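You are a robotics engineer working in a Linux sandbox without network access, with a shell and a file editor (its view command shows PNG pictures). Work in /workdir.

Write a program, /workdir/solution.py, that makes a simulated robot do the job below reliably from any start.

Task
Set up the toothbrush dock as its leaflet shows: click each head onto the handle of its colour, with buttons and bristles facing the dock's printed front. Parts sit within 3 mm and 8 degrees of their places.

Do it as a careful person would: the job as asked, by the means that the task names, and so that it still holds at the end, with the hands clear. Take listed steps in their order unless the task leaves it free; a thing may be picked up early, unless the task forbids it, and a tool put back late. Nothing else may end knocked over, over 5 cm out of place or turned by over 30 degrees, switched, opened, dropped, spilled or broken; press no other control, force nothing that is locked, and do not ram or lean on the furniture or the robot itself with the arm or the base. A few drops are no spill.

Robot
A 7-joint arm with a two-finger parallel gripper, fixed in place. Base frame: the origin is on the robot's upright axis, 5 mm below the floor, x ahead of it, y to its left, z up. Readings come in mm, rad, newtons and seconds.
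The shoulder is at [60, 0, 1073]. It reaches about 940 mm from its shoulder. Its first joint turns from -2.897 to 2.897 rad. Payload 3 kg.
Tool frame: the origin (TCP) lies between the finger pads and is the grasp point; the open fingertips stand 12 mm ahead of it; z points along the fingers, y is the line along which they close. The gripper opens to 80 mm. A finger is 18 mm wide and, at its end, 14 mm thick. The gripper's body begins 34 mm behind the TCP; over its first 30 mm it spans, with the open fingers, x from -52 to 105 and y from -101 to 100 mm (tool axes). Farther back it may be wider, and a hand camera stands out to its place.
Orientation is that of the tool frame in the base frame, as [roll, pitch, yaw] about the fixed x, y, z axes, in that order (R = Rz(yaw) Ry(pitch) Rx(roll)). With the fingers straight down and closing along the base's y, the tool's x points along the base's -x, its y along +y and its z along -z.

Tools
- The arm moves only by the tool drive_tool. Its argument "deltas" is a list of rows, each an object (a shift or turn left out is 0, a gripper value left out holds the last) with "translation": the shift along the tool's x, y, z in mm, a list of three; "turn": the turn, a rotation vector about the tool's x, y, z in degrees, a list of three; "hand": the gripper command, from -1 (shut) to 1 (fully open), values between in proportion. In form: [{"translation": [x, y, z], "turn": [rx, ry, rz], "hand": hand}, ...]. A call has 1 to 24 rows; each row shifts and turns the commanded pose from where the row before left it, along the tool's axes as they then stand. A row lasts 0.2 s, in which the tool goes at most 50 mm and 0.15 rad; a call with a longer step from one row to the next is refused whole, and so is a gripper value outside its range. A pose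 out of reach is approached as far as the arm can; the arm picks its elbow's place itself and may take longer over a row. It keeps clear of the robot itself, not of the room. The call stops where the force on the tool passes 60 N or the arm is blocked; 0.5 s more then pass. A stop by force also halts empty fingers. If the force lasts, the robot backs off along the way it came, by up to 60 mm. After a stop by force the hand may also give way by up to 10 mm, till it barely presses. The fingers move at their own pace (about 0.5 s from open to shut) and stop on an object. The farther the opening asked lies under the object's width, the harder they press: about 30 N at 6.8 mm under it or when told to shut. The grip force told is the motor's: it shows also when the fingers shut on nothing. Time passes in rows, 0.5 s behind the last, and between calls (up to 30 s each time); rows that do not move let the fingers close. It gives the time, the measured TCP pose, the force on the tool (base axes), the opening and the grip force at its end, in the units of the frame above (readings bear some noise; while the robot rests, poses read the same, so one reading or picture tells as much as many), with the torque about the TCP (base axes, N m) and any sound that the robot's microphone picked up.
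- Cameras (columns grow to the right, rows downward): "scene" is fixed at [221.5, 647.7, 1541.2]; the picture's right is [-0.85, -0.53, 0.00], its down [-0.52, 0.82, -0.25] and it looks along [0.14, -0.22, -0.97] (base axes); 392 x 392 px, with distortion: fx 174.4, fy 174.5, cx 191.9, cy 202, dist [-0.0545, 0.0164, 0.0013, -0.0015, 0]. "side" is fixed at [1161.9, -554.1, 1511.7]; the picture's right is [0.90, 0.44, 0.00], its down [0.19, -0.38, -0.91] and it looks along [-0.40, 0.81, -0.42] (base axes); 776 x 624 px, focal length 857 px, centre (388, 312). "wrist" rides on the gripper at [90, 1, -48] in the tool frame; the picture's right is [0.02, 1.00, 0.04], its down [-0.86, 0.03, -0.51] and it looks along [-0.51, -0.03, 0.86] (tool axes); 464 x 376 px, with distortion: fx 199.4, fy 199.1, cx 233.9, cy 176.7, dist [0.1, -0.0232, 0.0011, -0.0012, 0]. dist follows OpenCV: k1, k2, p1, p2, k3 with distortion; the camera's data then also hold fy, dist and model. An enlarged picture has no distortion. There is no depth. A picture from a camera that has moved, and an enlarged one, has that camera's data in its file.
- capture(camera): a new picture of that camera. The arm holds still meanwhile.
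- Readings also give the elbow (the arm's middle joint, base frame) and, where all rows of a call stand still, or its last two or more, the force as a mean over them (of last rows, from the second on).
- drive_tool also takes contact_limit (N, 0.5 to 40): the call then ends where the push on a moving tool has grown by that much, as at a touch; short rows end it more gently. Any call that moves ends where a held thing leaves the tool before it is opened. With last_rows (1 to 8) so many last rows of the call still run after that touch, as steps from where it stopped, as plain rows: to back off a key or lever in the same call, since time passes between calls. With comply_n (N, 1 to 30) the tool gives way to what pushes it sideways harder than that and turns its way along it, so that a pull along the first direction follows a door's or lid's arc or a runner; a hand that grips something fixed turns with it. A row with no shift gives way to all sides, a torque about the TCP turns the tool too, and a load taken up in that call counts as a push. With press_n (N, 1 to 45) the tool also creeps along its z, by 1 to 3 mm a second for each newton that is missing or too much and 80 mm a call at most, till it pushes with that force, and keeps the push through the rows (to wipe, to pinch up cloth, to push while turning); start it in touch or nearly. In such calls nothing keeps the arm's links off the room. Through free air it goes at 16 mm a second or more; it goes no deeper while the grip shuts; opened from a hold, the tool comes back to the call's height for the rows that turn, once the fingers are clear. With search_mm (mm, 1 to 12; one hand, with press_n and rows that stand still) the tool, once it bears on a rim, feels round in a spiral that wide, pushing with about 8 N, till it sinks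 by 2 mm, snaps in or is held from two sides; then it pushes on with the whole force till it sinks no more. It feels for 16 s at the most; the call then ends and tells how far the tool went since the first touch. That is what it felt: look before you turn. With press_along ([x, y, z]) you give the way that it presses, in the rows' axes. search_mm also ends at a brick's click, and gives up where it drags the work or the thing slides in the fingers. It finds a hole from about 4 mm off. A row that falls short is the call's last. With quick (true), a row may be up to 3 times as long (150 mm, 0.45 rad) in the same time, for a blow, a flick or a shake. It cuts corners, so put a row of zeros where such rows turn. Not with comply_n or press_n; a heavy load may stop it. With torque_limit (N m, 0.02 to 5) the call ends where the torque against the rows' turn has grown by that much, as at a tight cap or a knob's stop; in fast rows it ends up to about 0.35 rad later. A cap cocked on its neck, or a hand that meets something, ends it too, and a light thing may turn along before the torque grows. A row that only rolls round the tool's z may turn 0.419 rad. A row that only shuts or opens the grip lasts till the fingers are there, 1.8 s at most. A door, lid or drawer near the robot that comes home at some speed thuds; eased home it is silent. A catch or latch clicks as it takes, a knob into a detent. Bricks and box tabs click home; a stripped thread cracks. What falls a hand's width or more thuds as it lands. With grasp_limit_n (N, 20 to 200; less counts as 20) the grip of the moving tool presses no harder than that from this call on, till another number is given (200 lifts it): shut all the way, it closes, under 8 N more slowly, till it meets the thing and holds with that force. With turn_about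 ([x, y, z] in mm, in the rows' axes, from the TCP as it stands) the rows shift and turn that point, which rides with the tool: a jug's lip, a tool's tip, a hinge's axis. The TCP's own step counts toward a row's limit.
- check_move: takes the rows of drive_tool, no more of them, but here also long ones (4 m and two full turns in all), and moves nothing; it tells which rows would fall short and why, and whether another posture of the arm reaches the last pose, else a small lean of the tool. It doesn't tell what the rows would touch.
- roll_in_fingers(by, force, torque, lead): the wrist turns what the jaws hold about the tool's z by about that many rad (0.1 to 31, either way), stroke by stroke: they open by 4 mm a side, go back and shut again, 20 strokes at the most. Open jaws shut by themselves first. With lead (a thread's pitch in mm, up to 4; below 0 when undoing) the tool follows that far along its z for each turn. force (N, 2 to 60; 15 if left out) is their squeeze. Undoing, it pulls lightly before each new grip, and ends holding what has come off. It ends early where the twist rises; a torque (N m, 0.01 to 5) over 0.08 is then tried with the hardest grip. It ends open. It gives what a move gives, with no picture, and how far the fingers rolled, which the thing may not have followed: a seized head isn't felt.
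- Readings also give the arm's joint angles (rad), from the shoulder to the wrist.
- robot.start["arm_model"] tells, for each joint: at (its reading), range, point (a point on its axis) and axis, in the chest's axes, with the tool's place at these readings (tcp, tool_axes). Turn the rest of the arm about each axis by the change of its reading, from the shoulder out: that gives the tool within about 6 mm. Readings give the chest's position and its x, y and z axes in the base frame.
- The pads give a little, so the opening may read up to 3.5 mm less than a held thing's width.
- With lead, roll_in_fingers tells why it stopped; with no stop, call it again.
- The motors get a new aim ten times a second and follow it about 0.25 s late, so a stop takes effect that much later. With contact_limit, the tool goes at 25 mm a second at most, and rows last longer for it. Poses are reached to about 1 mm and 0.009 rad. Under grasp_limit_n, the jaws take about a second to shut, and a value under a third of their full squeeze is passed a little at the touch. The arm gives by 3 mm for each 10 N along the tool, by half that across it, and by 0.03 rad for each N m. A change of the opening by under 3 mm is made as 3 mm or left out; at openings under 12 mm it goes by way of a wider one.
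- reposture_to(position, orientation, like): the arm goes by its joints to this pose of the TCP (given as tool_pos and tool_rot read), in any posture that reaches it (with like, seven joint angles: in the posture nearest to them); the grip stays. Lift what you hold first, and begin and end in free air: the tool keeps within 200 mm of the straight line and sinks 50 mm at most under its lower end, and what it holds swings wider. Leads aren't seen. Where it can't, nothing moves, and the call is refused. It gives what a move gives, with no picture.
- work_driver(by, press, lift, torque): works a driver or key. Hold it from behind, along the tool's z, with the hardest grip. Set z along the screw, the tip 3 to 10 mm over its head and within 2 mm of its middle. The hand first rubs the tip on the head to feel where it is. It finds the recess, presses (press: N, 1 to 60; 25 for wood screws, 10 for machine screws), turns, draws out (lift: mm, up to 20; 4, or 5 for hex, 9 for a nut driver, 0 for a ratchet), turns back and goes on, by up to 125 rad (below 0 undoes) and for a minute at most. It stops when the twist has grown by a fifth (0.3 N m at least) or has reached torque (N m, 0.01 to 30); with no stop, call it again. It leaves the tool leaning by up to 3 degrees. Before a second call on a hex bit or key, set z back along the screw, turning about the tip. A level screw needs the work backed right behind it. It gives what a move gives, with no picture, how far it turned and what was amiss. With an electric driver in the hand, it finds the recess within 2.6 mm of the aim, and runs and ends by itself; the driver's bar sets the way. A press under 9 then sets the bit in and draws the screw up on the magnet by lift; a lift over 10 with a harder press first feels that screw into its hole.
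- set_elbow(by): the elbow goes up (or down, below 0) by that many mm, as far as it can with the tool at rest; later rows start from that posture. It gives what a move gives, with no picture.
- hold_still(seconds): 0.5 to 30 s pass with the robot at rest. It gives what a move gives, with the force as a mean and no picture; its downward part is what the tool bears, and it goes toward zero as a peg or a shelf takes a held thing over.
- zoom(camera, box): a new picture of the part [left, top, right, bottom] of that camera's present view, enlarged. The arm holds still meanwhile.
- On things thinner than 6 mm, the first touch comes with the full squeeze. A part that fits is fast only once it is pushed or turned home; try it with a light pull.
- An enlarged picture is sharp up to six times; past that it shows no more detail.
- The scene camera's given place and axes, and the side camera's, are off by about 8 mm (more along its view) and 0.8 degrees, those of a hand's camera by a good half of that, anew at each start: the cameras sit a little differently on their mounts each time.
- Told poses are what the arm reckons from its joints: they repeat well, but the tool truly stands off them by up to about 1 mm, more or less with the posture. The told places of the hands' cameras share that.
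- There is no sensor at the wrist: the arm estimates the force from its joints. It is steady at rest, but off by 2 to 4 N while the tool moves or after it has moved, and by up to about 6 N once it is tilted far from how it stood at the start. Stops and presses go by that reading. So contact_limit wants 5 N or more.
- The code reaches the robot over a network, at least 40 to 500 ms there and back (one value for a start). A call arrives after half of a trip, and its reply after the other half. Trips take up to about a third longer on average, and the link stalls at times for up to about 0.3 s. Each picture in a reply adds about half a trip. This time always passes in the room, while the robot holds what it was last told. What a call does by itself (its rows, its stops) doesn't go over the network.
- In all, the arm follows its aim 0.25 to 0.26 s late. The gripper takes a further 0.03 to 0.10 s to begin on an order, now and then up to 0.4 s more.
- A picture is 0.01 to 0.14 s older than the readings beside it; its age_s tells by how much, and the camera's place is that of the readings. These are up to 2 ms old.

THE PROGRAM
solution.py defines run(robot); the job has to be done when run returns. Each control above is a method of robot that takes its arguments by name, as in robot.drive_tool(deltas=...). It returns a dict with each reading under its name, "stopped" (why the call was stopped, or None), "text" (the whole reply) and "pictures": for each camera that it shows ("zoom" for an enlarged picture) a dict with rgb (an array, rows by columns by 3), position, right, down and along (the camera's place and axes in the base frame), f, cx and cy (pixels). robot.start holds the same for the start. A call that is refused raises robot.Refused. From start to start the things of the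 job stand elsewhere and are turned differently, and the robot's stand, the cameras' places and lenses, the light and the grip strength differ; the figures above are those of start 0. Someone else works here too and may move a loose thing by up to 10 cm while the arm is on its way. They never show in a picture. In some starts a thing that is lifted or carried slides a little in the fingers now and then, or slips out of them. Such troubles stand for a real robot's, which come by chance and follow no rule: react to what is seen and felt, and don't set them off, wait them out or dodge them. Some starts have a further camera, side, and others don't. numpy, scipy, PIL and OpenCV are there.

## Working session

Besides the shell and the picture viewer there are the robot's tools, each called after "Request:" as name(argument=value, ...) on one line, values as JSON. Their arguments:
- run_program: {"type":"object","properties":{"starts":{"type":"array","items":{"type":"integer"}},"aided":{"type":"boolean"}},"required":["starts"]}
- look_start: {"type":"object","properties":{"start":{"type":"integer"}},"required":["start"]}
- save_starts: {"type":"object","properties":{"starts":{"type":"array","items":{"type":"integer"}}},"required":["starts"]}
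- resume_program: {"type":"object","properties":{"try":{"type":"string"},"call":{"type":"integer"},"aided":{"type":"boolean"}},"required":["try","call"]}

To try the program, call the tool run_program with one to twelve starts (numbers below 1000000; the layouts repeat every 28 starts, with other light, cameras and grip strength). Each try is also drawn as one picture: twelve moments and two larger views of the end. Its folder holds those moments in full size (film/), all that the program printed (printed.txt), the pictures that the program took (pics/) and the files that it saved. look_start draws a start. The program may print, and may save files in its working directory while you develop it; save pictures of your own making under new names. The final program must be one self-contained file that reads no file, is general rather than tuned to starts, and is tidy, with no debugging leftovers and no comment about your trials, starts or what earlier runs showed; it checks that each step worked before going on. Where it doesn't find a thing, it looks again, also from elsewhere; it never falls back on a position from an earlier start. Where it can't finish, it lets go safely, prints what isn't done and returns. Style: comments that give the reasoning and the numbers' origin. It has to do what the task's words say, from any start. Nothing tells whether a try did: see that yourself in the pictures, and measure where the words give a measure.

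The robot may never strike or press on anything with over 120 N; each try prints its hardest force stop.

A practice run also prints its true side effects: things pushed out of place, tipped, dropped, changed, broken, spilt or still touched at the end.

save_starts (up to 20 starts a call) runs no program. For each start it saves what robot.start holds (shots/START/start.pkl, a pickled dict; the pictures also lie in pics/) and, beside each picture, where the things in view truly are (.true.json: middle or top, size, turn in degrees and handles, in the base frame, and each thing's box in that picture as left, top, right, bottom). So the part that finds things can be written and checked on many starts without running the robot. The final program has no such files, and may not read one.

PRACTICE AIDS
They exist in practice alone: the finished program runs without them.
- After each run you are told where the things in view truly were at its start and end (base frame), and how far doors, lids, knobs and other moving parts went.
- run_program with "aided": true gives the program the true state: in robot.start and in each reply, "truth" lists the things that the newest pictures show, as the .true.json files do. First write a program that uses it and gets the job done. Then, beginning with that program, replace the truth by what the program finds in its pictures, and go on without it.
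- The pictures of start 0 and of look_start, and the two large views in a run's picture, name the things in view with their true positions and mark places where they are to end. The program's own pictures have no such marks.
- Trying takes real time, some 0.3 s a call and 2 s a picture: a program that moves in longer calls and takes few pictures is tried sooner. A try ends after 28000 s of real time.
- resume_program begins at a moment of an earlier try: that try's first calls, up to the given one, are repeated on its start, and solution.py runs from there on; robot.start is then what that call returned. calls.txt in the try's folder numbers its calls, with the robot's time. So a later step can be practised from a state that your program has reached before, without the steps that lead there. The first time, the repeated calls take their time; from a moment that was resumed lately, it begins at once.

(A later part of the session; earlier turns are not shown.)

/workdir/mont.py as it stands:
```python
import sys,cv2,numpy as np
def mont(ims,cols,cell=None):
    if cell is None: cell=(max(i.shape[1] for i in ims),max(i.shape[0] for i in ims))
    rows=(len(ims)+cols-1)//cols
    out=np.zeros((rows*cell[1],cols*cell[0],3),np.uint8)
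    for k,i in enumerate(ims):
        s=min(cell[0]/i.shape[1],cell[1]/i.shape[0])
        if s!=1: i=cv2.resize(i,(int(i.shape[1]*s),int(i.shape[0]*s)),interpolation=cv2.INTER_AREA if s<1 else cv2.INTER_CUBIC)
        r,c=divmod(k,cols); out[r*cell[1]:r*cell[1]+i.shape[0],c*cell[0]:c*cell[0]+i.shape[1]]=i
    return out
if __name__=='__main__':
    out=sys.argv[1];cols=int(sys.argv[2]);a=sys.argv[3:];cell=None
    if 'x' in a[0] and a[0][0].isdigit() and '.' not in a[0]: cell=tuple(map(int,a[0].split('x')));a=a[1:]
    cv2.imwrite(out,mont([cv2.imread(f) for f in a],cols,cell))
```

```bash
cd /workdir && cat src/s40_arm.py src/s45_eye.py src/s50_plan.py src/s55_parts.py
```

```text
# ----------------------------------------------------------------------------
# The arm
# ----------------------------------------------------------------------------

class Trouble(Exception):
    """A step did not work out; the message says how."""


def hand_pose(place, yaw, tilt=0.0):
    """Fingers down and the camera looking along `yaw`; tilt swings the fingers that way."""
    return standing(place, yaw) @ turn('y', 180 - tilt)


def straight(A, B, step=25.0):
    """Poses from A (left out) to B, at most `step` mm and 0.14 rad apart."""
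    change = untwist(inverse(A) @ B)
    count = int(max(norm(change[:3]) / step, norm(change[3:]) / 0.14)) + 1
    return [A @ twist(change * share) for share in np.linspace(0, 1, count + 1)[1:]]


class Arm:
    """Moves by absolute poses, and a model of what the arm can reach."""

    def __init__(self, robot):
        self.robot, self.reply = robot, robot.start
        self.aim = self.T    # rows add to the commanded pose, which differs a little from the told one
        self.load = []    # boxes round what the fingers hold, in the tool's axes
        model = robot.start['arm_model']
        joints, axes = np.array(model['point']), np.array(model['axis'])
        self.shoulder = robot.start['chest position'] + joints[0]
        self.upper, self.fore = norm(joints[3] - joints[1]), norm(joints[4] - joints[3])
        self.crank = np.arccos(unit(joints[4] - joints[3]) @ axes[4])
        hand = model['tcp'] - joints[5]
        self.hand_length = hand @ axes[6]
        self.hand_offset = norm(hand - self.hand_length * axes[6])
        self.roll_range = np.degrees(model['range'][6])

    @property
    def T(self):
        return pose(self.reply['tool_pos'], Rotation.from_euler('xyz', self.reply['tool_rot']).as_matrix())

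    @property
    def width(self):
        return self.reply['width']

    @property
    def force(self):
        return np.array(self.reply.get('mean force', self.reply['force']))

    def bearing(self, place):
        return heading(place - self.shoulder)

    def wrist(self, T):
        """With the elbow up: the wrist's centre, the forearm's axis, and the way from there to the hand."""
        z = T[:3, 2]
        root = T[:3, 3] - self.hand_length * z
        forearm = unit((root - self.shoulder) * [1, 1, 0])
        for _ in range(4):
            aside = unit(forearm - (forearm @ z) * z)
            centre = root - self.hand_offset * aside
            span = centre - self.shoulder
            length = norm(span)
            corner = (self.fore ** 2 + length ** 2 - self.upper ** 2) / (2 * self.fore * length)
            rise = np.arcsin(span[2] / length) - np.arccos(np.clip(corner, -1, 1)) - self.crank
            forearm = unit(span * [1, 1, 0]) * np.cos(rise) + UP * np.sin(rise)
        return centre, forearm, aside

    def roll(self, T):
        """The last joint's angle in degrees."""
        aside, middle = self.wrist(T)[2], self.roll_range.mean()
        return middle + wrap(np.degrees(np.arctan2(aside @ T[:3, 1], -aside @ T[:3, 0])) - middle)

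    def slack(self, T):
        """By how many mm the arm could stretch farther."""
        return self.upper + self.fore - 4 - norm(self.wrist(T)[0] - self.shoulder)

    def spare(self, T):
        """Room to the nearest limit of stretch (mm) or of a wrist joint (degrees); under 0: none."""
        centre, forearm, _ = self.wrist(T)
        z, level = T[:3, 2], unit(np.cross(UP, forearm))
        return min(self.slack(T),
                   # Nearer, the arm folds up and the elbow swings out behind.
                   (centre - self.shoulder) @ unit((T[:3, 3] - self.shoulder) * [1, 1, 0]) - 240,
                   np.degrees(np.arccos(forearm @ z)) - 15,    # a straight wrist is singular
                   140 - abs(heading([z @ np.cross(level, forearm), z @ level])),    # the forearm's twist
                   np.ptp(self.roll_range) / 2 - 10 - abs(self.roll(T) - self.roll_range.mean()))

    def between(self, A, B):
        """Poses from A (left out) to B, along which the last joint turns evenly, so within its range.

        If the wrist would straighten on the way, the hand comes upright in the middle."""
        ends = []
        for T in (A, B):
            axis = np.cross(-UP, T[:3, 2])
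            ends.append(np.r_[T[:3, 3], unit(axis) * np.arctan2(norm(axis), -T[2, 2]), self.roll(T)])
        change = ends[1] - ends[0]
        count = int(max(norm(change[:3]) / 20, (norm(change[3:6]) + abs(np.radians(change[6]))) / 0.1)) + 1
        for righting in (0, 1):
            poses = []
            for share in np.linspace(0, 1, count + 1)[1:]:
                state = ends[0] + share * change
                state[3:6] *= 1 - righting * np.sin(np.pi * share)
                T = twist(state[:6]) @ hand_pose((0, 0, 0), 0)
                poses.append(T @ turn('z', state[6] - self.roll(T)))
            if all(self.wrist(T)[1] @ T[:3, 2] < np.cos(np.radians(15)) for T in poses):
                break
        return poses

    def drive(self, poses, **options):
        """One row for each pose, or more if the step is too long. Tells whether all of them ran."""
        rows = []
        for goal in poses:
            for T in straight(self.aim, goal, 45):
                step = untwist(inverse(self.aim) @ T)
                rows.append({'translation': step[:3].tolist(), 'turn': np.degrees(step[3:]).tolist()})
                self.aim = T
        for first in range(0, len(rows), 24):
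            self.reply = self.robot.drive_tool(deltas=rows[first:first + 24], **options)
            if self.reply['stopped'] or 'out of reach' in self.reply['text']:
                self.aim = self.T
                return False
        return True

    def follow(self, poses, **options):
        if not self.drive(poses, **options):
            raise Trouble(f"a move ended early ({self.reply['stopped'] or 'out of reach'})")

    def move(self, goal):
        return self.drive(self.between(self.aim, goal))

    def go(self, goal, step=25.0, **options):
        self.follow(straight(self.aim, goal, step), **options)

    def ease(self, goal, stages=4, **options):
        """A short move through free air, in stages that even out the reckoning of the aim.

        The joints come to rest up to 0.7 mm off at the tool, anew each time, so each stage's
        miss counts only by its share of the mean."""
        for k in range(stages):
            self.aim = self.aim @ twist(untwist(inverse(self.aim) @ self.T) / (k + 1))
            self.go(shifted(goal, UP * 1.3 * (stages - 1 - k)), step=10, **options)

    def jaws(self, opening, **options):
        hand = float(np.clip(opening / 40 - 1, -1, 1))
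        self.reply = self.robot.drive_tool(deltas=[{'hand': hand}, {}, {}], **options)


class Eye:
    """The hand camera."""

    def __init__(self, arm):
        self.arm, self.lens = arm, arm.robot.start['pictures']['wrist']
        self.seat = inverse(arm.T) @ View(self.lens).told
        self.size = np.array(self.lens['rgb'].shape[1::-1])
        self.mount = np.eye(4)    # from the told seat to the true one

    def view(self, points=None, border=4):
        """An enlarged picture round these points, or the whole field without distortion."""
        arm, low, high = self.arm, np.zeros(2), self.size
        if points is not None:
            local = carry(inverse(arm.T @ self.seat @ self.mount), points)
            flat = np.clip(local[:, :2] / np.maximum(local[:, 2:], 1), -1.4, 1.4)
            bend = 1 + self.lens['dist'][0] * norm(flat) ** 2 + self.lens['dist'][1] * norm(flat) ** 4
            uv = flat * bend[:, None] * self.lens['f'] + [self.lens['cx'], self.lens['cy']]
            # Past six times there is no more detail.
            half = self.size / 2 * np.clip(np.max((np.ptp(uv, axis=0) + 2 * border) / self.size), 1 / 6, 1)
            middle = np.clip((uv.min(0) + uv.max(0)) / 2, half, self.size - half)
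            low, high = np.maximum(middle - half, 0), np.minimum(middle + half, self.size)
        reply = arm.robot.zoom(camera='wrist', box=np.r_[low, high].tolist())
        fingers = [Body(FINGER, arm.T @ turn('z', side) @ pose((0, arm.width / 2, 0))) for side in (0, 180)]
        return View(reply['pictures']['zoom'], self.mount, fingers)

    def round_about(self, place, radius):
        """A picture that reaches this many mm to either side of a place."""
        return self.view(place + np.outer((-radius, radius), self.arm.T[:3, 1]))

    def stance(self, place, yaw, slant, distance, room, steps=()):
        """A hand pose that sees `place` along `yaw`, about `slant` degrees off the upright.

        Where that is out of reach or not free, the hand leans, backs away or lets the place
        move off the picture's middle, as little as will do. None if nothing does. The
        same has to hold for each of the steps aside from that pose."""
        out = turn('z', self.arm.bearing(place))
        changes = itertools.product(range(-25, 45, 5), range(0, 20, 5), range(0, 200, 40))
        for outward, off, back in sorted(changes, key=lambda c: abs(c[0]) + c[1] + c[2] / 8):
            T = out @ turn('y', -outward) @ inverse(out) @ hand_pose((0, 0, 0), yaw, slant - 25)
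            sight = (T @ turn('y', -25 - off))[:3, 2]    # the fingers show at 56 degrees
            T[:3, 3] = place - sight * (distance + back) - T[:3, :3] @ self.seat[:3, 3]
            poses = [T, *(T @ pose(step) for step in steps)]
            if min(map(self.arm.spare, poses)) > 3 and all(room.clearance(P, self.arm.width, self.arm.load) > 20 for P in poses):
                return T
        return None


# ----------------------------------------------------------------------------
# Planning: how to hold a part, and which way to take it
# ----------------------------------------------------------------------------

# The hand as boxes (low and high corner) in the tool's axes: the underside, the body, the
# box at its back, the camera with its bracket, the flange. From the told spans and pictures.
HAND = np.array([[(-21, -101, -44), (21, 101, -34)], [(-32, -101, -150), (32, 101, -44)],
                 [(-52, -17, -85), (-30, 17, -39)], [(30, -18, -85), (112, 18, -39)],
                 [(-46, -46, -215), (46, 46, -100)]])
HOVER = 45.0    # this far over a grip the hand stops to look, and a part is out of any seat
REGRIP = 2.0    # the cost of a second grip; passing something at 10 mm costs as much


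def fingers(opening):
    """Boxes of both fingers: the tip with its pad, the shank, the root."""
    one = np.array([[(-9, 0, -6), (9, 15, 12)], [(-10, 8, -12), (10, 19, -6)],
                    [(-10, 8, -18), (10, 23, -12)], [(-11, 8, -34), (11, 26.5, -18)]])
    return np.r_[one + (0, opening / 2, 0), -(one + (0, opening / 2, 0)) * (1, 1, -1)]


def gap(boxes, points, most=25):
    """The least distance from points to boxes, counted up to `most`; under 0 for a point inside."""
    points = points[np.all((points > boxes.min((0, 1)) - most) & (points < boxes.max((0, 1)) + most), 1)]
    for a, b in boxes:
        over = abs(points - (a + b) / 2) - abs(b - a) / 2
        over = over[over.max(1) < most]
        most = np.min(norm(np.maximum(over, 0)) + np.minimum(over.max(1), 0), initial=most)
    return most


def lowest(boxes, T):
    """The height of each box's lowest corner."""
    return T[2, 3] + np.minimum(boxes[:, 0] * T[2, :3], boxes[:, 1] * T[2, :3]).sum(1)


@dataclasses.dataclass(eq=False)
class Grip:
    T: np.ndarray         # the hand's pose in the part's frame
    width: float          # of the part, between the pads
    opening: float        # to come in with
    cost: float = 0.0
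    roll: float = 0.0     # degrees by which the closing pads will roll the part square


class Room:
    """What the hand has to keep clear of: the counter, known bodies and the clutter's points."""

    def __init__(self, arm, counter, bodies, clutter):
        self.arm, self.counter, self.clutter = arm, counter, clutter
        self.cloud = np.concatenate([body.cloud() for body in bodies])

    def clearance(self, T, opening, load=(), rough=0):
        """Free mm round the hand and the boxes of what it holds, counted up to 25.

        rough: the height allowed for flat things on the counter, which are not mapped."""
        boxes = np.array([*HAND, *fingers(opening), *load])
        lows = lowest(boxes, T)
        known, clutter = (points[(points[:, 2] > lows.min() - 25) & (abs(points[:, 0] - T[0, 3]) < 250)
                                 & (abs(points[:, 1] - T[1, 3]) < 250)] for points in (self.cloud, self.clutter))
        # The wrist's two joints make a lump of about 80 mm round their centre.
        unsure = min(gap(boxes, carry(inverse(T), clutter), 50),
                     np.min(norm(clutter - self.arm.wrist(T)[0]), initial=np.inf) - 80)
        return min(gap(boxes, carry(inverse(T), known)), unsure / 2,    # clutter is known less well
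                   (lows.min() - self.counter - rough) * 2, (lows[:len(HAND)].min() - self.counter - 8) / 2)

    def risk(self, T, opening, rise=HOVER):
        """The cost of bringing the hand straight down to T; infinite if it cannot be done."""
        spare = min(self.arm.spare(T), self.arm.spare(shifted(T, rise * UP)))
        clear = 25
        for height in (0, 20, 45, 80):
            if spare < 2 or clear < 2:
                return np.inf
            clear = min(clear, self.clearance(shifted(T, height * UP), opening))
        return 20 / clear + 10 / spare if clear >= 2 else np.inf

    def drawn_in(self, T, least=0):
        """T moved toward the robot by at least so many mm, and until it is within reach."""
        inward = unit((self.arm.shoulder - T[:3, 3]) * [1, 1, 0])
        pulls = (pull for pull in range(least, 300, 5) if self.arm.slack(shifted(T, inward * pull)) >= 0)
        return shifted(T, inward * next(pulls, least))

    def route(self, goal):
        """Poses that take the hand up, across and down to the goal, as low as is safe."""
        start, opening, load = self.arm.aim, self.arm.width, self.arm.load
        best = (np.inf, None)
        for rise, bow in sorted(itertools.product(range(0, 250, 20), (0, 50, 100)), key=sum):
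            cost = rise + bow
            if cost >= best[0]:
                break
            level = max(start[2, 3], goal[2, 3]) + rise
            one, other = (shifted(T, (level - T[2, 3]) * UP) for T in (start, goal))
            across = self.arm.between(one, other)
            poses = []
            for leg in (straight(start, one, 20), across, straight(other, goal, 20)):
                for k, T in enumerate(leg):
                    poses.append(self.drawn_in(T, min(bow, 20 * (k + 1), 20 * (len(leg) - 1 - k)) * (leg is across)))
                    # Straight up and down was checked when the grip was chosen.
                    if cost < best[0] and (leg is across or np.any(poses[-1] != T)):
                        cost += max(20 - self.clearance(poses[-1], opening, load, 25), 0) ** 3 / 10
                        cost += max(-self.arm.spare(poses[-1]), 0)
                poses.append(poses[-1])    # a pause, or the lagging arm would cut the corner
            best = min(best, (cost, poses), key=lambda way: way[0])
        return best[1]

    def options(self, grips, places, rise=HOVER):
        """(cost, grip) of the grips that are free with the part at one of these places, best first."""
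        costs = ((grip.cost + self.risk(T @ grip.T, grip.opening, rise), grip) for T in places for grip in grips)
        return sorted((option for option in costs if option[0] < np.inf), key=lambda option: option[0])

    def best_move(self, options, places, rise=HOVER):
        best = (np.inf, None, None)
        for (cost, grip), T in itertools.product(options, places):
            if cost + 1 < best[0]:    # no risk is much under 1
                move = (cost + self.risk(T @ grip.T, grip.opening, rise), grip, T)
                best = min(best, move, key=lambda move: move[0])
        return best

    def plan(self, part, taking, goals, rests):
        """(cost, grip, place) of the part's next move: to a goal, or first to one of the rests.

        A part that stands turned the wrong way may have no grip that is free at both ends.
        It is then set down at a rest, turned as suits, and taken anew."""
        best = self.best_move(taking, goals, part.rise)
        if taking and best[0] > taking[0][0] + REGRIP + 3:
            giving = self.options(part.grips, goals, part.rise)
            for rest in rests:
                cost, grip, _ = self.best_move(taking[:8], [rest])
                if cost < best[0]:
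                    cost += REGRIP + self.best_move(giving[:8], [rest])[0]
                    best = min(best, (cost, grip, rest), key=lambda move: move[0])
        return best


@dataclasses.dataclass(eq=False)
class Part(Body):
    """A part of the set. Places and sizes are at scale 1; T is None while it is not found."""

    name: str
    shape: Shape
    paint: str
    seat: tuple              # its foot's place on the dock
    depth: float             # how far it goes into or onto that seat
    holds: list              # (hand yaws, the pads' middle, the width there, cost) in its own frame
    rests: list              # places on the dock where it stands safely, turned any way
    period: int = 360        # the turn after which it looks the same
    taper: float = 0         # by how much the fingers close for each mm that it slides down
    squeeze: float = 200     # N; 200 is the full grip, 20 the lightest
    push: float = 14         # N, the most that seating it may take
    rise: float = HOVER      # from how high it has to come straight down to its seat
    base: 'Part' = None      # the handle that it clicks onto
    under: 'Part' = None     # the cover that will hide it
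    T: np.ndarray = None
    scale: float = 1.0

    def grips(self):
        grips = []
        for yaws, middle, width, cost in self.holds:
            for yaw, tilt in itertools.product(yaws, range(-60, 61, 10)):
                # The pads' middle lies 3 mm ahead of the TCP.
                T = hand_pose(np.multiply(middle, self.scale), yaw, tilt) @ pose((0, 0, -3))
                if gap(HAND, carry(inverse(T), self.shape.cloud * self.scale), 4) > 3:
                    grips.append(Grip(T, width * self.scale, width * self.scale + 7, cost + (tilt / 25) ** 2))
        return grips


def leaflet_steps():
    """The parts, grouped by the leaflet's steps 2 to 6; within a step their order is free."""
    faces, sides, all_round = (0, 180), (90, 270), range(0, 360, 15)
    plate = [(-112, 0, PLATE), (-20, -33, PLATE)]

    # A head is held by its disc; off the pads' middle, if a neighbour stands close.
    head = ([(faces, (x, -2.9, 59), 12.8, abs(x) / 2) for x in (0, -4, 4)]
            + [(sides, (0, y, 59), 13, 1 + abs(y) / 2) for y in (0, -5, 5)])
    cover = Part('cover', COVER, None, (76, 24, PLATE), 8,
                 [(faces, (x, 0, 74), 33.4, abs(x) / 15) for x in (0, -15, 15)] + [(sides, (0, 0, 74), 57.4, 0.5)],
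                 [(-112, 0, 28)], period=180, squeeze=25, push=35, rise=95)
    spares = [Part(f'{side} yellow head', head_shape('yellow'), 'yellow', (x, 24, 28), 18, head, plate,
                   push=25, under=cover) for side, x in (('right', 88), ('left', 64))]
    floss = Part('floss box', FLOSS, 'orange', (62, -33, PLATE), 10,
                 [(faces, (x, 0, 36), 16, abs(x) / 10) for x in (0, -13, 13)] + [(sides, (0, 0, 37), 38, 1)],
                 plate, period=180, squeeze=35)
    tube = Part('toothpaste tube', TUBE, 'green', (128, -22, PLATE), 14,
                [(faces, (0, 0, 90), 12.5, 0), (faces, (0, 0, 100), 9.5, 2)], plate,
                period=180, taper=0.3, squeeze=20)
    cup = Part('cup', CUP, 'blue', (-112, 0, PLATE), 8, [(all_round[::2], (0, 0, 64), 56.6, 0)], [(-112, 0, PLATE)],
               period=45, squeeze=20)
    handles = [Part(f'{paint} handle', handle_shape(paint), paint, (x, 10, PLATE), 22,
                    [(all_round, (0, 0, 104), 28, 0), (all_round, (0, 0, 112), 26, 1)],    # above the button
                    [(x, 10, PLATE)], taper=0.23,
                    rise=105)    # so high, its foot shows clear of the socket of its colour
               for paint, x in (('teal', -45), ('pink', 10))]
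    heads = [Part(f'{handle.paint} head', head_shape(handle.paint), handle.paint, (*handle.seat[:2], PLATE + 122),
                  22, head, plate, push=46, base=handle) for handle in handles]
    return [spares, [cover], [tube, floss, cup], handles, heads]
```

```bash
cd /workdir && cat src/s60_scene.py src/s70_job.py
```

```text
# ----------------------------------------------------------------------------
# The scene: what stands where
# ----------------------------------------------------------------------------

class Scene:
    def __init__(self, arm, parts):
        self.arm, self.eye, self.parts = arm, Eye(arm), parts
        self.dock = None
        self.points = self.clutter = np.zeros((0, 3))

    def bodies(self, *but):
        return [body for body in (self.dock, *self.parts) if body.T is not None and body not in but]

    def room(self, *but):
        return Room(self.arm, self.dock.T[2, 3], self.bodies(*but), self.clutter)

    def place(self, spot, yaw=0):
        return self.dock.T @ standing(np.multiply(spot, self.dock.scale), yaw)

    def face(self, place, side, slant, distance, steps=()):
        """Turns the camera on a place, from `side` degrees off the dock's front, if it can."""
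        room = self.room()
        T = self.eye.stance(place, heading(self.dock.T[:3, 1]) + side, slant, distance, room, steps)
        return T is not None and self.arm.drive(room.route(T))

    def circle(self, place, radius, stances):
        return [self.eye.round_about(place, radius) for stance in stances if self.face(place, *stance)]

    def sidesteps(self, place):
        """Views for a relief, from high over the counter's front."""
        steps = [(0, 0, 0), (50, 0, 20), (0, 45, 0), (-40, 0, -15), (0, -60, 0)]
        if not self.face(place, 0, 35, 380, steps):
            return []
        middle = self.arm.aim
        views = [self.eye.round_about(place, 290) for step in steps if self.arm.move(middle @ pose(step))]
        return views if len(views) > 3 else []

    def add_clutter(self, *clouds):
        """Keeps the points that stand high and belong to no known body, each as a column."""
        floor = self.dock.T[2, 3] + 32    # the hand's body never comes lower
        points = np.concatenate([self.points, *clouds])
        points = thinned(points[points[:, 2] > floor], 5)
        points = self.points = points[apart(points, self.bodies(), 22)]
        points = points[cKDTree(points).query_ball_point(points, 22, return_length=True) >= 18]    # not strays
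        columns = (points[:, None] - np.outer(np.arange(0, 400, 8), UP)).reshape(-1, 3)
        self.clutter = thinned(columns[columns[:, 2] > floor], 8)

    def spot_dock(self, scale=1.0):
        """Sweeps the hand camera round, beginning where the fixed camera is aimed."""
        arm, fixed = self.arm, self.arm.robot.start['pictures']['scene']
        first = arm.bearing(np.add(fixed['position'], np.multiply(fixed['along'], 700)))
        arm.move(shifted(arm.aim, UP * max(arm.shoulder[2] + 110 - arm.aim[2, 3], 0)))
        for tilt, swing in itertools.product((10, 25), (0, -25, 25, -50, 50, -80, 80)):
            if arm.move(standing(arm.shoulder, first + swing) @ hand_pose((400 + 3 * tilt, 0, 110), 0, tilt)):
                score, dock = find_dock(self.eye.view(), scale)
                if score > SEEN:
                    return dock
        raise Trouble('the dock was not found')

    def measure(self):
        """Finds the dock and what stands round it, and calibrates the camera on the way."""
        self.dock = self.spot_dock()
        sets = [views for views in (self.sidesteps(self.dock.at((x, 0, 110))) for x in (-130, 130)) if views]
        far = [view for views in sets for view in views[::2]]
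        self.eye.mount, self.dock = calibrate(far, self.dock)
        self.map(sets)
        near = self.circle(self.dock.at((-15, 0, 30)), 160,
                           [(0, 50, 280), (-70, 30, 230), (0, 20, 200), (80, 30, 230), (170, 30, 230)])
        self.eye.mount, self.dock = calibrate(far[::2] + near, self.dock)
        note('cal', deg(self.eye.mount), self.dock.T[:3, 3], self.dock.scale, len(near))  #D
        self.map(sets)
        for part in self.parts:
            part.scale = self.dock.scale

    def map(self, sets):
        for view in itertools.chain(*sets):
            view.T = view.told @ self.eye.mount
        self.points = np.zeros((0, 3))
        self.add_clutter(*(relief(views)[0] for views in sets))

    def follow_dock(self):
        """Measures the dock anew, and looks round for it if it is gone from its place."""
        for _ in range(2):
            views = self.circle(self.dock.middle(), 170, [(-50, 30, 280), (30, 30, 280)])
            others = self.bodies(self.dock)
            found = fit(self.dock, views, others, (9, 9, 0, 0, 0, 0.05, 0), (9, 5, 3, 1.5, 0.8))
            note('dock anew', agreement(found, views, others), found.T[:3, 3])  #D
            if agreement(found, views, others) > SEEN:
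                return self.move_dock(found)
            found = self.spot_dock(self.dock.scale)
            found.T[2, 3] = self.dock.T[2, 3]
            self.move_dock(found)
        raise Trouble('the dock could not be measured')

    def move_dock(self, dock):
        """Takes over a new pose of the dock; what stands on it goes along."""
        for part in self.bodies(self.dock):
            if np.all(abs(self.dock.own(part.T[:3, 3])[:2]) < DOCK.high[:2]):
                part.T = dock.T @ inverse(self.dock.T) @ part.T
        self.dock = dock

    def seek(self, places):
        """Looks round these places, in turn, until no part is missing."""
        for place in places:
            # Tall before short, so that a handle is not taken for the head of its colour.
            missing = sorted((part for part in self.parts if part.T is None),
                             key=lambda part: (not part.paint, -part.shape.high[2]))
            views = self.sidesteps(place) if missing else []
            if not views:
                continue
            points, colours = relief(views)
            self.add_clutter(points)
            near = norm(points[:, :2] - place[:2]) < 260    # farther out, few of the views show a thing
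            cloud = points[near], colours[near]
            found = self.identify(missing, cloud, views[::2])
            if found:
                middle, radius = cv2.minEnclosingCircle(np.float32([part.middle()[:2] for part in found]))
                views = views[:1] + self.circle(np.r_[middle, self.dock.T[2, 3] + 55], radius + 75,
                                                [(-60, 35, 280), (20, 35, 280), (100, 35, 280), (180, 25, 280)])
                self.identify(missing, cloud, views)
                self.add_clutter()

    def identify(self, parts, cloud, views):
        for part in parts:
            part.T = None
            score, found = find_standing(part, cloud, views, self.bodies(), self.dock)
            part.T = found.T if score > SEEN + 0.05 else None
            note('found', part.name, len(views), score, found and err(found))  #D
        return [part for part in parts if part.T is not None]

    def off_seat(self, part):
        """By how many mm and degrees a part is off its place on the dock."""
        T = inverse(self.place(part.seat)) @ part.T
        middle = (0, 0, part.shape.high[2] / 2)
        turned = abs(wrap(heading(T[:3, 0]), part.period)) if part.period >= 180 else 0
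        return norm(carry(T, middle) - middle), max(turned, lean(T))

    def inspect(self, parts):
        """Measures these parts afresh from the dock's front. Gives those that sit well."""
        corners = np.concatenate([part.corners() for part in parts])
        corners = np.r_[corners, self.dock.at([(-65, -45, PLATE), (100, 40, PLATE)])]
        middle = (corners.min(0) + corners.max(0)) / 2
        views = [self.eye.view(corners) for side in (-45, 10) if self.face(middle, side, 45, 260)]
        dock = fit(self.dock, views, self.bodies(self.dock), (2, 2, 2, 0, 0, 0.005, 0), (3, 1.5, 0.8))
        if agreement(dock, views, self.bodies(self.dock)) < SEEN - 0.1:
            raise Trouble('the dock is not seen at its place')
        for view in views:    # the dock cannot have risen, so that much is the camera's error
            view.T = shifted(view.T, UP * (self.dock.T - dock.T)[2, 3])
        dock.T[2, 3] = self.dock.T[2, 3]
        self.move_dock(dock)
        good = []
        for part in parts:
            others = self.bodies(part)
            found = fit(part, views, others, (2, 2, 4, 0.03, 0.03, 0.1, 0), (5, 3, 1.5, 0.8))
            score = likeness(found, views, others)
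            if part.period == 360:
                other_score, other = best_fit(spun(found), views, others, (1, 1, 1, 0.01, 0.01, 0.2, 0), 3)
                score, found = (other_score, other) if other_score > score + 0.05 else (score, found)
            off, turned = self.off_seat(found)
            note('inspect', part.name, len(views), score, off, turned, err(found))  #D
            part.T = found.T if score > SEEN - 0.1 else None
            if part.T is not None and off < 2.2 and turned < 5:    # of the 3 mm and 8 degrees allowed
                good.append(part)
        return good


# ----------------------------------------------------------------------------
# The job
# ----------------------------------------------------------------------------

class Job:
    def __init__(self, robot):
        self.steps = leaflet_steps()
        self.parts = sum(self.steps, [])
        self.arm = Arm(robot)
        self.scene = Scene(self.arm, self.parts)
        self.eye = self.scene.eye
        self.placed = set()      # put into their seats
        self.checked = set()     # and seen there since
        self.held = self.grip = None
        self.hints = []          # where things went missing

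    def do(self):
        """Works until all is seen in place. A job without mishap takes about 20 moves and checks."""
        self.scene.measure()
        troubles, unsure = 0, False
        for _ in range(70):
            try:
                if unsure:
                    self.take_stock()
                unsure = False
                if self.work():
                    return
            except Trouble as trouble:
                note('TROUBLE', trouble)  #D
                troubles, unsure = troubles + 1, True
                if troubles > 3:
                    raise
                self.back_off()
        raise Trouble('the parts do not stay in their places')

    def work(self):
        """Makes the next move or check. Tells whether the job is done."""
        scene = self.scene
        scene.seek([*self.hints[::-1], *scene.dock.at([(x, y, 85) for y in (60, 250) for x in (-390, -620, -150, 150, 400)])])
        for step in self.steps:
            todo = [part for part in step if part not in self.placed]
            if todo:
                self.advance(todo)
                return False
            if not self.checked.issuperset(step):
                self.check(step)
                return False
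        return all(self.check(step) for step in self.steps[1:-1])

    def check(self, parts):
        good = set(self.scene.inspect(parts))
        self.placed -= set(parts) - good
        self.checked = (self.checked | good) & self.placed
        return len(good) == len(parts)

    def back_off(self):
        arm = self.arm
        self.hints.append(np.r_[arm.T[:2, 3], self.scene.dock.T[2, 3] + 60])
        if not self.held:
            arm.jaws(arm.width + 4)
        arm.drive(straight(arm.aim, self.scene.room().drawn_in(shifted(arm.aim, UP * 2 * HOVER)), 10))

    def take_stock(self):
        """After a mishap nothing is taken for granted: all that is not yet placed is sought anew."""
        self.scene.follow_dock()
        for part in self.parts:
            if part not in self.placed and not self.held:
                part.T = None

    def plan(self, part):
        scene, room = self.scene, self.scene.room(part)
        goals = [scene.place(part.seat, yaw) for yaw in range(0, 360, part.period)]
        rests = [scene.place(spot, yaw) for spot in part.rests for yaw in range(0, 360, 15)
                 if apart(scene.dock.at([spot]), [*scene.bodies(part, scene.dock), part.moved(pose())], part.shape.high[0] + 8)[0]]
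        taking = [(0, self.grip)] if self.held else room.options(part.grips, [part.T])
        move = room.plan(part, taking, goals, rests)
        note('plan', part.name, len(taking), move[0], move[1] and gripinfo(move[1]), move[1] and scene.dock.own(move[2][:3, 3]))  #D
        return move

    def advance(self, todo):
        """Makes one move with the first of these parts that can be moved."""
        for part in [self.held] if self.held else todo:
            if part.T is None:
                raise Trouble(f'the {part.name} was not found')
            _, grip, place = self.plan(part)
            if grip:
                if not self.held:
                    self.take(part, grip)
                return self.put(part, place)
        raise Trouble(f'there is no free way to move the {part.name}')

    def take(self, part, grip):
        arm, others = self.arm, self.scene.bodies(part)
        arm.jaws(grip.opening)
        arm.follow(self.scene.room().route(shifted(part.T @ grip.T, UP * HOVER)))
        views = []
        for _ in range(2):    # from above, then with the fingers beside it: it may have been moved
            views.append(self.eye.view(part.corners(), 8))
            found = fit(part, views, others, (3, 3, 2, 0, 0, 0.1, 0), (5, 3, 1.5, 0.7))
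            note(' see', deg(inverse(part.T) @ found.T), agreement(found, views[-1:], others), err(found))  #D
            if agreement(found, views[-1:], others) < SEEN - 0.1:
                raise Trouble(f'the {part.name} is no longer where it stood')
            part.T = found.T
            arm.ease(part.T @ grip.T, 2, contact_limit=12)
        arm.jaws(0, grasp_limit_n=part.squeeze)
        note(' shut', arm.width, grip.width, arm.reply['finger_force'])  #D
        if not -5.5 < arm.width - grip.width < 3:    # the pads give by up to 3.5 mm
            arm.jaws(grip.opening)
            raise Trouble(f'the fingers did not close on the {part.name}')
        # Flat faces turn square to the pads as they close.
        T = inverse(part.T) @ arm.T
        self.held, self.grip = part, Grip(pose(T[:3, 3], grip.T[:3, :3]), grip.width, grip.opening)
        self.hold(self.grip.T)
        arm.go(shifted(arm.aim, UP * HOVER), step=8, contact_limit=25)

    def hold(self, T):
        """Notes the hand's pose in the held part's frame, and the room that the part takes up."""
        part = self.held
        self.grip.T, part.T = T, self.arm.T @ inverse(T)
        cloud = carry(inverse(T), part.shape.cloud[np.argsort(part.shape.cloud[:, 2])] * part.scale)
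        self.arm.load = [(piece.min(0), piece.max(0)) for piece in np.array_split(cloud, 4)]

    def lose(self):
        self.held, self.arm.load = None, []

    def in_hand(self, place):
        """Measures how the held part sits in the fingers. Gives the view, which also shows the place."""
        arm, part = self.arm, self.held
        others = self.scene.bodies(part)
        self.hold(self.grip.T)
        if arm.width < 2:
            part.T = None
            self.lose()
            raise Trouble(f'the {part.name} slipped out of the fingers')
        views = [self.eye.view([*part.corners(), place[:3, 3]], 8)]
        # It may lean a little between the pads, swing about the line through them, and slide.
        pads, spread = arm.T @ pose((0, 0, 3)), (1.5, 1, 1.5, 0.05, 0.05, 0.02, 0)
        score, found = best_fit([part], views, others, spread, 4, pads, agreement)
        for swings, slides, enough in (((-4, 0, 4), (-4, 0), 0.85), (range(-24, 25, 4), range(-12, 9, 4), 0.65)):
            if score < enough:
                trials = [part.moved(pads @ turn('xy', angles) @ inverse(pads) @ part.T @ pose(UP * slide))
                          for *angles, slide in itertools.product((-3, 0, 3), swings, slides)]
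                other_score, other = best_fit(trials, views, others, spread, 4, pads, agreement)
                score, found = (other_score, other) if other_score > score + 0.03 else (score, found)
        note(' held', deg(inverse(part.T) @ found.T), score, err(found), arm.width, arm.reply['finger_force'])  #D
        if score > SEEN - 0.1:
            self.hold(inverse(found.T) @ arm.T)
        return views[0]

    def sighted(self, place):
        """The place as it is seen beside the held part, so that the camera's errors cancel."""
        scene, part = self.scene, self.held
        views = [self.in_hand(place), self.eye.round_about(place[:3, 3], 130)]
        if part.base and self.is_seat(part, place):
            base, spread = part.base, (1.5, 1.5, 0.4, 0.02, 0.02, 0, 0)
        else:
            base, spread = scene.dock, (2, 2, 0.4, 0, 0, 0.003, 0)
        found = fit(base, views, scene.bodies(base), spread, (3, 2, 1, 0.6))
        note(' base', deg(inverse(base.T) @ found.T), agreement(found, views, scene.bodies(base)))  #D
        if agreement(found, views, scene.bodies(base)) < SEEN - 0.1:
            raise Trouble(f'the place for the {part.name} is not seen where it was')
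        if base is part.base:
            return pose(found.at(UP * base.shape.high[2]) - UP * part.depth * part.scale, place[:3, :3])
        return found.T @ inverse(base.T) @ place

    def is_seat(self, part, place):
        return norm(self.scene.dock.own(place[:3, 3]) - part.seat) < 1

    def put(self, part, place):
        arm, scene = self.arm, self.scene
        seat = self.is_seat(part, place)
        depth, rise = (part.depth * part.scale, part.rise) if seat else (0, HOVER)
        for attempt in range(8):
            arm.follow(scene.room(part).route(shifted(place @ self.grip.T, UP * rise)) if not attempt else
                       straight(arm.aim, shifted(arm.aim, UP * (rise - depth)), 10))
            self.sighted(place)
            T = place @ self.grip.T
            if scene.room(part).clearance(T, arm.width) < -1 or arm.spare(T) < -5:
                raise Trouble(f'the {part.name} has slid so far that the hand would not be free')
            arm.go(shifted(T, UP * (depth + 6)), step=10, contact_limit=12)
            goal = self.sighted(place)
            # After two misses the aim goes round in a widening spiral.
            goal = shifted(goal, turn('z', 137.5 * attempt)[:3, 0] * 0.8 * max(attempt - 1, 0) ** 0.5)
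            self.push_home(part, goal @ self.grip.T, depth)
            self.in_hand(place)
            if (part.T - goal)[2, 3] < max(depth - 3, 3):
                break
        else:
            raise Trouble(f'the {part.name} does not go into its place')
        arm.jaws(self.grip.opening)
        self.lose()
        part.T = shifted(place, UP * max((part.T - goal)[2, 3] - 2, 0))
        if seat and scene.off_seat(part)[1] < 1:
            self.placed.add(part)
        arm.go(shifted(arm.aim, UP * HOVER), step=10, contact_limit=15)

    def push_home(self, part, T, depth):
        """Lowers the hand from just over the seat's rim toward T, until the part bears."""
        arm = self.arm
        arm.ease(shifted(T, UP * (depth + 2)))
        unloaded = arm.force[2]
        for height in np.arange(depth - 3, -40, -3.0):
            arm.drive([shifted(T, UP * height)] * 3)
            left, force = arm.T[2, 3] - T[2, 3], arm.force[2] - unloaded
            note('   push', height, left, force, (arm.T - T)[:2, 3])  #D
            # On the rim, more force would only do harm; a click is pressed home firmly.
            enough = part.push / 2 if left < 2 and depth else 9 if left > depth - 2 else part.push
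            if force > enough and left - height > 2 or left < -4 or arm.reply['stopped']:
                break
        arm.go(shifted(T, UP * left), step=4)


def run(robot):
    job = Job(robot)
    DEBUG['job'] = job  #D
    job.do()
```

```bash
cd /workdir && cat src/xdebug.py dev.py lg.py ov.py; ls /tmp/*.py; ls runs
```

```text
# ---- dev only
import pickle,time,traceback
np.set_printoptions(precision=2,suppress=True,linewidth=200)
DEBUG={'truth':[],'t':0,'n':0,'pics':[]}
def note(*a):
    f=lambda x: f'{x:.2f}' if isinstance(x,(float,np.floating)) else '['+' '.join(f'{y:.1f}' for y in x)+']' if isinstance(x,np.ndarray) and x.ndim==1 else str(x)
    with open('log.txt','a') as o: print(DEBUG['n'],*map(f,a),file=o)
def deg(T): return untwist(T)*[1,1,1,57.3,57.3,57.3]
NAMES={'cover':'clear brush cover','floss box':'floss box','toothpaste tube':'toothpaste tube','cup':'rinse cup','teal handle':'teal toothbrush handle','pink handle':'pink toothbrush handle','teal head':'teal brush head','pink head':'pink brush head'}
def err(p):
    c=[t for t in DEBUG['truth'] if t['name']==NAMES.get(p.name,'yellow brush head')]
    if not c: return p.T[:3,3]
    t=min(c,key=lambda t:norm(t['centre']-p.middle())); return 'err %.1f %.1f %.1f yaw %.0f tilt %.0f/%s'%(*(p.middle()-t['centre']),wrap(heading(p.T[:3,0])-t.get('yaw',0),p.period),lean(p.T),t.get('tilt'))
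def gripinfo(g): return np.r_[wrap(heading(g.T[:3,1])-90),np.degrees(np.arctan2(-g.T[2,0],-g.T[2,2])),carry(g.T,[0,0,3])]
def heard(arm): return ''
LAST={}
class Spy:
    def __init__(s,r): s.r=r; s.start=r.start; s.Refused=r.Refused
    def __getattr__(s,k):
        def f(**a):
            r=getattr(s.r,k)(**a); DEBUG['n']+=1
            if r.get('pictures') and 'truth' in r:
                DEBUG['truth']=r['truth']; h=DEBUG['job'].held
                for t in r['truth']:
                    if 'centre' not in t: continue
                    L=LAST.setdefault(t['name'],[]); c=np.array(t['centre'],float); d=min([norm(c-x) for x in L],default=0)
                    mine=h and NAMES.get(h.name,'yellow brush head')==t['name'] or any(p.T is not None and NAMES.get(p.name,'yellow brush head')==t['name'] and norm(p.middle()-c)<4 for p in DEBUG['job'].parts)
                    if d>1.5 and not mine and not('yellow' in t['name'] and len(L)<2): note('MOVED',t['name'],d,L[-1],c,t.get('yaw'),t.get('tilt'),'tcp',DEBUG['job'].arm.T[:3,3])
                    if d>1.5 or not L: L.append(c)
            if k=='zoom': DEBUG['pics'].append((DEBUG['n'],DEBUG['job'].arm.T,DEBUG['job'].arm.width,[p.T for p in DEBUG['job'].parts],r.get('truth')))
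            odd=[l for l in r['text'].split('\n') if k=='drive_tool' and l.split(':')[0] not in('t','tool_pos','tool_rot','force','moment','width','finger_force','joint angles','elbow','chest position','chest axes','mean force',"joints allow a turn about the tool's z of")]
            if r['stopped'] or odd: note('!!',r['stopped'],odd)
            return r
        return f
_run=run
def run(robot):
    t0=time.time()
    try: _run(Spy(robot))
    except Exception: note(traceback.format_exc()); print('EXC',traceback.format_exc()[-300:])
    j=DEBUG['job']; note('end',time.time()-t0,time.process_time(),len(DEBUG['pics']))
    d=j.scene.dock
    pickle.dump(dict(pics=DEBUG['pics'],mount=j.eye.mount,dock=d and (d.T,d.scale),clutter=j.scene.clutter,start=robot.start),open('data.pkl','wb'))
import glob,json,pickle,os,sys,time
from mont import mont
for _f in sorted(glob.glob('/workdir/src/s[0-9]*.py')): exec(compile(open(_f).read(),_f,'exec'))
np.set_printoptions(precision=2,suppress=True,linewidth=170)
def loadpic(f):
    d=json.load(open(f[:-4]+'.json')); d={k:(np.array(v) if isinstance(v,list) else v) for k,v in d.items()}
    d['rgb']=cv2.imread(f)[...,::-1].copy(); return d
def draw(view,bodies,others=(),z=1,reach=1.5,crop=False):
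    im=cv2.resize(np.uint8(view.rgb[...,::-1].clip(0,255)),None,fx=z,fy=z,interpolation=cv2.INTER_CUBIC)
    for b in bodies:
        e=Edges(view,b,[o for o in [*others,*bodies] if o is not b],reach)
        uv=view.project(b.at(b.shape.points[e.index]))[0]; m=e.misses(b)
        for p,w,mm in zip(uv,e.weight,m):
            cv2.circle(im,tuple(np.int32(((p+.5)*z-.5)*16)),10,(0,255,0) if w>.1 and abs(mm)<.5 else (0,0,255),-1,cv2.LINE_AA,4)
    return im
SS=[0,1,2,3,4,6,7,8,9,10,12,13]
def data(s): return pickle.load(open(f'/workdir/runs/005_start{s}/data.pkl','rb'))
def show(ims,cols,cell=None,name='a'): cv2.imwrite(f'/workdir/v/{name}.png',mont(ims,cols,cell))
def shape_of(name):
    w=name.split()
    if 'head' in w and 'brush' in w: return SH.setdefault(name,head_shape(w[0]))
    if 'handle' in w and 'toothbrush' in w: return SH.setdefault(name,handle_shape(w[0]))
    return {'clear brush cover':COVER,'floss box':FLOSS,'toothpaste tube':TUBE,'rinse cup':CUP}.get(name)
SH={}
def true_parts(truth,s):
    return [(t['name'],Body(shape_of(t['name']),standing([*t['centre'][:2],t['foot_top_z'][0]],t['yaw']),s)) for t in truth if shape_of(t['name'])]
S7=[28,29,31,39,41]
def data7(s): return pickle.load(open(f'/workdir/runs/007_start{s}/data.pkl','rb'))
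def true_dock(truth):
    dk=[t for t in truth if t['name']=='toothbrush dock'][0]
    return Body(DOCK,standing([*dk['centre'][:2],dk['foot_top_z'][0]],dk['yaw']),dk['size'][0]/310)
def views_of(d,tags,m=np.eye(4)):
    return [View(v['pic'],m,[Body(FINGER, v['T'] @ turn('z', side) @ pose((0, v['width'] / 2, 0))) for side in (0, 180)]) for v in d['views'] if v['tag'] in tags]
def topmap(P,dock):
    q=carry(inverse(dock.T),P); q=q[np.argsort(q[:,2])]; im=np.full((330,760,3),255,np.uint8)
    uv=np.int32(q[:,:2]*[.65,-.65]+[480,230]); ok=(uv>=0).all(1)&(uv<[760,330]).all(1)&(q[:,2]>-10)
    col=cv2.applyColorMap(np.uint8(q[:,2].clip(0,300)/300*255)[:,None],cv2.COLORMAP_TURBO)[:,0]; col[q[:,2]<30]=215
    im[uv[ok,1],uv[ok,0]]=col[ok]; return im
NAMES={'cover':'clear brush cover','floss box':'floss box','tube':'toothpaste tube','cup':'rinse cup','teal handle':'teal toothbrush handle','pink handle':'pink toothbrush handle','teal head':'teal brush head','pink head':'pink brush head'}
def miss_of(p,T,truth):
    c=[standing([*t['centre'][:2],t['foot_top_z'][0]],t['yaw'])@pose((0,1.2*('head' in p.name),0)) for t in truth if t['name']==NAMES.get(p.name,'yellow brush head')]
    if not c: return None
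    t=min(c,key=lambda t:norm(t[:3,3]-T[:3,3])); return np.r_[T[:3,3]-t[:3,3],wrap(heading(T[:3,0])-heading(t[:3,0]),p.period)]
def note(*a):
    f=lambda x: f'{x:.2f}' if isinstance(x,(float,np.floating)) else '['+' '.join(f'{y:.1f}' for y in x)+']' if isinstance(x,np.ndarray) and x.ndim==1 else str(x)
    print(*map(f,a))
def deg(T): return untwist(T)*[1,1,1,57.3,57.3,57.3]
class Run:
    """offline replay of a dev run's pictures"""
    def __init__(s,name):
        s.dir=glob.glob(f'/workdir/runs/{name}')[0]; s.d=d=pickle.load(open(s.dir+'/data.pkl','rb'))
        s.files=sorted(glob.glob(s.dir+'/pics/*zoom*.png')); s.meta={p[0]:(f,*p[1:]) for f,p in zip(s.files,d['pics'])}
        s.dock=Body(DOCK,*d['dock']); s.ns=list(s.meta)
    def view(s,n):
        f,T,w,_,_=s.meta[n]
        return View(loadpic(f),s.d['mount'],[Body(FINGER, T @ turn('z', side) @ pose((0, w / 2, 0))) for side in (0, 180)])
    def views(s,a,b): return [s.view(n) for n in s.ns if a<=n<=b]
    def T(s,n): return s.meta[n][1]
    def truth(s,n): return s.meta[n][4]
    def parts(s,n):
        ps=sum(leaflet_steps(),[])
        for p,T in zip(ps,s.meta[n][3]): p.T=T; p.scale=s.dock.scale
        return {p.name:p for p in ps}
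NAMES['toothpaste tube']='toothpaste tube'
def gripinfo(g): return np.r_[wrap(heading(g.T[:3,1])-90),np.degrees(np.arctan2(-g.T[2,0],-g.T[2,2])),carry(g.T,[0,0,3])]
def job_at(r,n):
    class R: start=r.d['start']
    j=Job(R); j.scene.dock=r.dock; j.scene.clutter=r.d['clutter']; j.eye.mount=r.d['mount']
    for p,T in zip(j.parts,r.meta[n][3]): p.T=T; p.scale=r.dock.scale
    j.arm.aim=r.T(n); j.P={p.name:p for p in j.parts}; return j
import sys,glob,re
# lg.py RUN [from] [to] : compact log
f=glob.glob(f'/workdir/runs/{sys.argv[1]}')[0]; a=int(sys.argv[2]) if len(sys.argv)>2 else 0; b=int(sys.argv[3]) if len(sys.argv)>3 else 10**9
push=[]
for l in open(f+'/log.txt'):
    w=l.split()
    if not w or not w[0].isdigit() or not a<=int(w[0])<=b: continue
    if w[1]=='push': push.append((w[0],float(w[3]),float(w[4]),' '.join(w[5:]))); continue
    if push: print(push[0][0],'  push',' '.join(f'{p[1]:.1f}/{p[2]:.0f}' for p in push if p[2]>3 or p is push[-1]),push[-1][3]); push=[]
    print(l.rstrip()[:200].replace(' 0.0',' 0').replace('-0.0','0'))
exec(open('/workdir/dev.py').read())
# ov.py RUN part n n n ... : overlay with the pose the program held at the NEXT picture (in the hand) or at this one
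r=Run(sys.argv[1]); ims=[]
for n in map(int,sys.argv[3:]):
    P=r.parts(n); p=P[sys.argv[2]]
    ims.append(draw(r.view(n),[p],[r.dock]+[q for q in P.values() if q.T is not None]) if p.T is not None else draw(r.view(n),[]))
show(ims,min(len(ims),3))
/tmp/a.py
/tmp/b.py
/tmp/ba.py
/tmp/f.py
/tmp/g.py
/tmp/h.py
/tmp/h0.py
/tmp/p.py
/tmp/p2.py
/tmp/t1.py
002_start0
003_start5
004_start5
005_start0
005_start1
005_start10
005_start12
005_start13
005_start2
005_start3
005_start4
005_start6
005_start7
005_start8
005_start9
006_start5
007_start28
007_start29
007_start31
007_start35
007_start37
007_start38
007_start39
007_start41
008_start35
009_start0
009_start2
010_start0
010_start2
011_start0
011_start1
011_start2
011_start3
012_start0
012_start1
012_start2
012_start3
012_start4
012_start6
```

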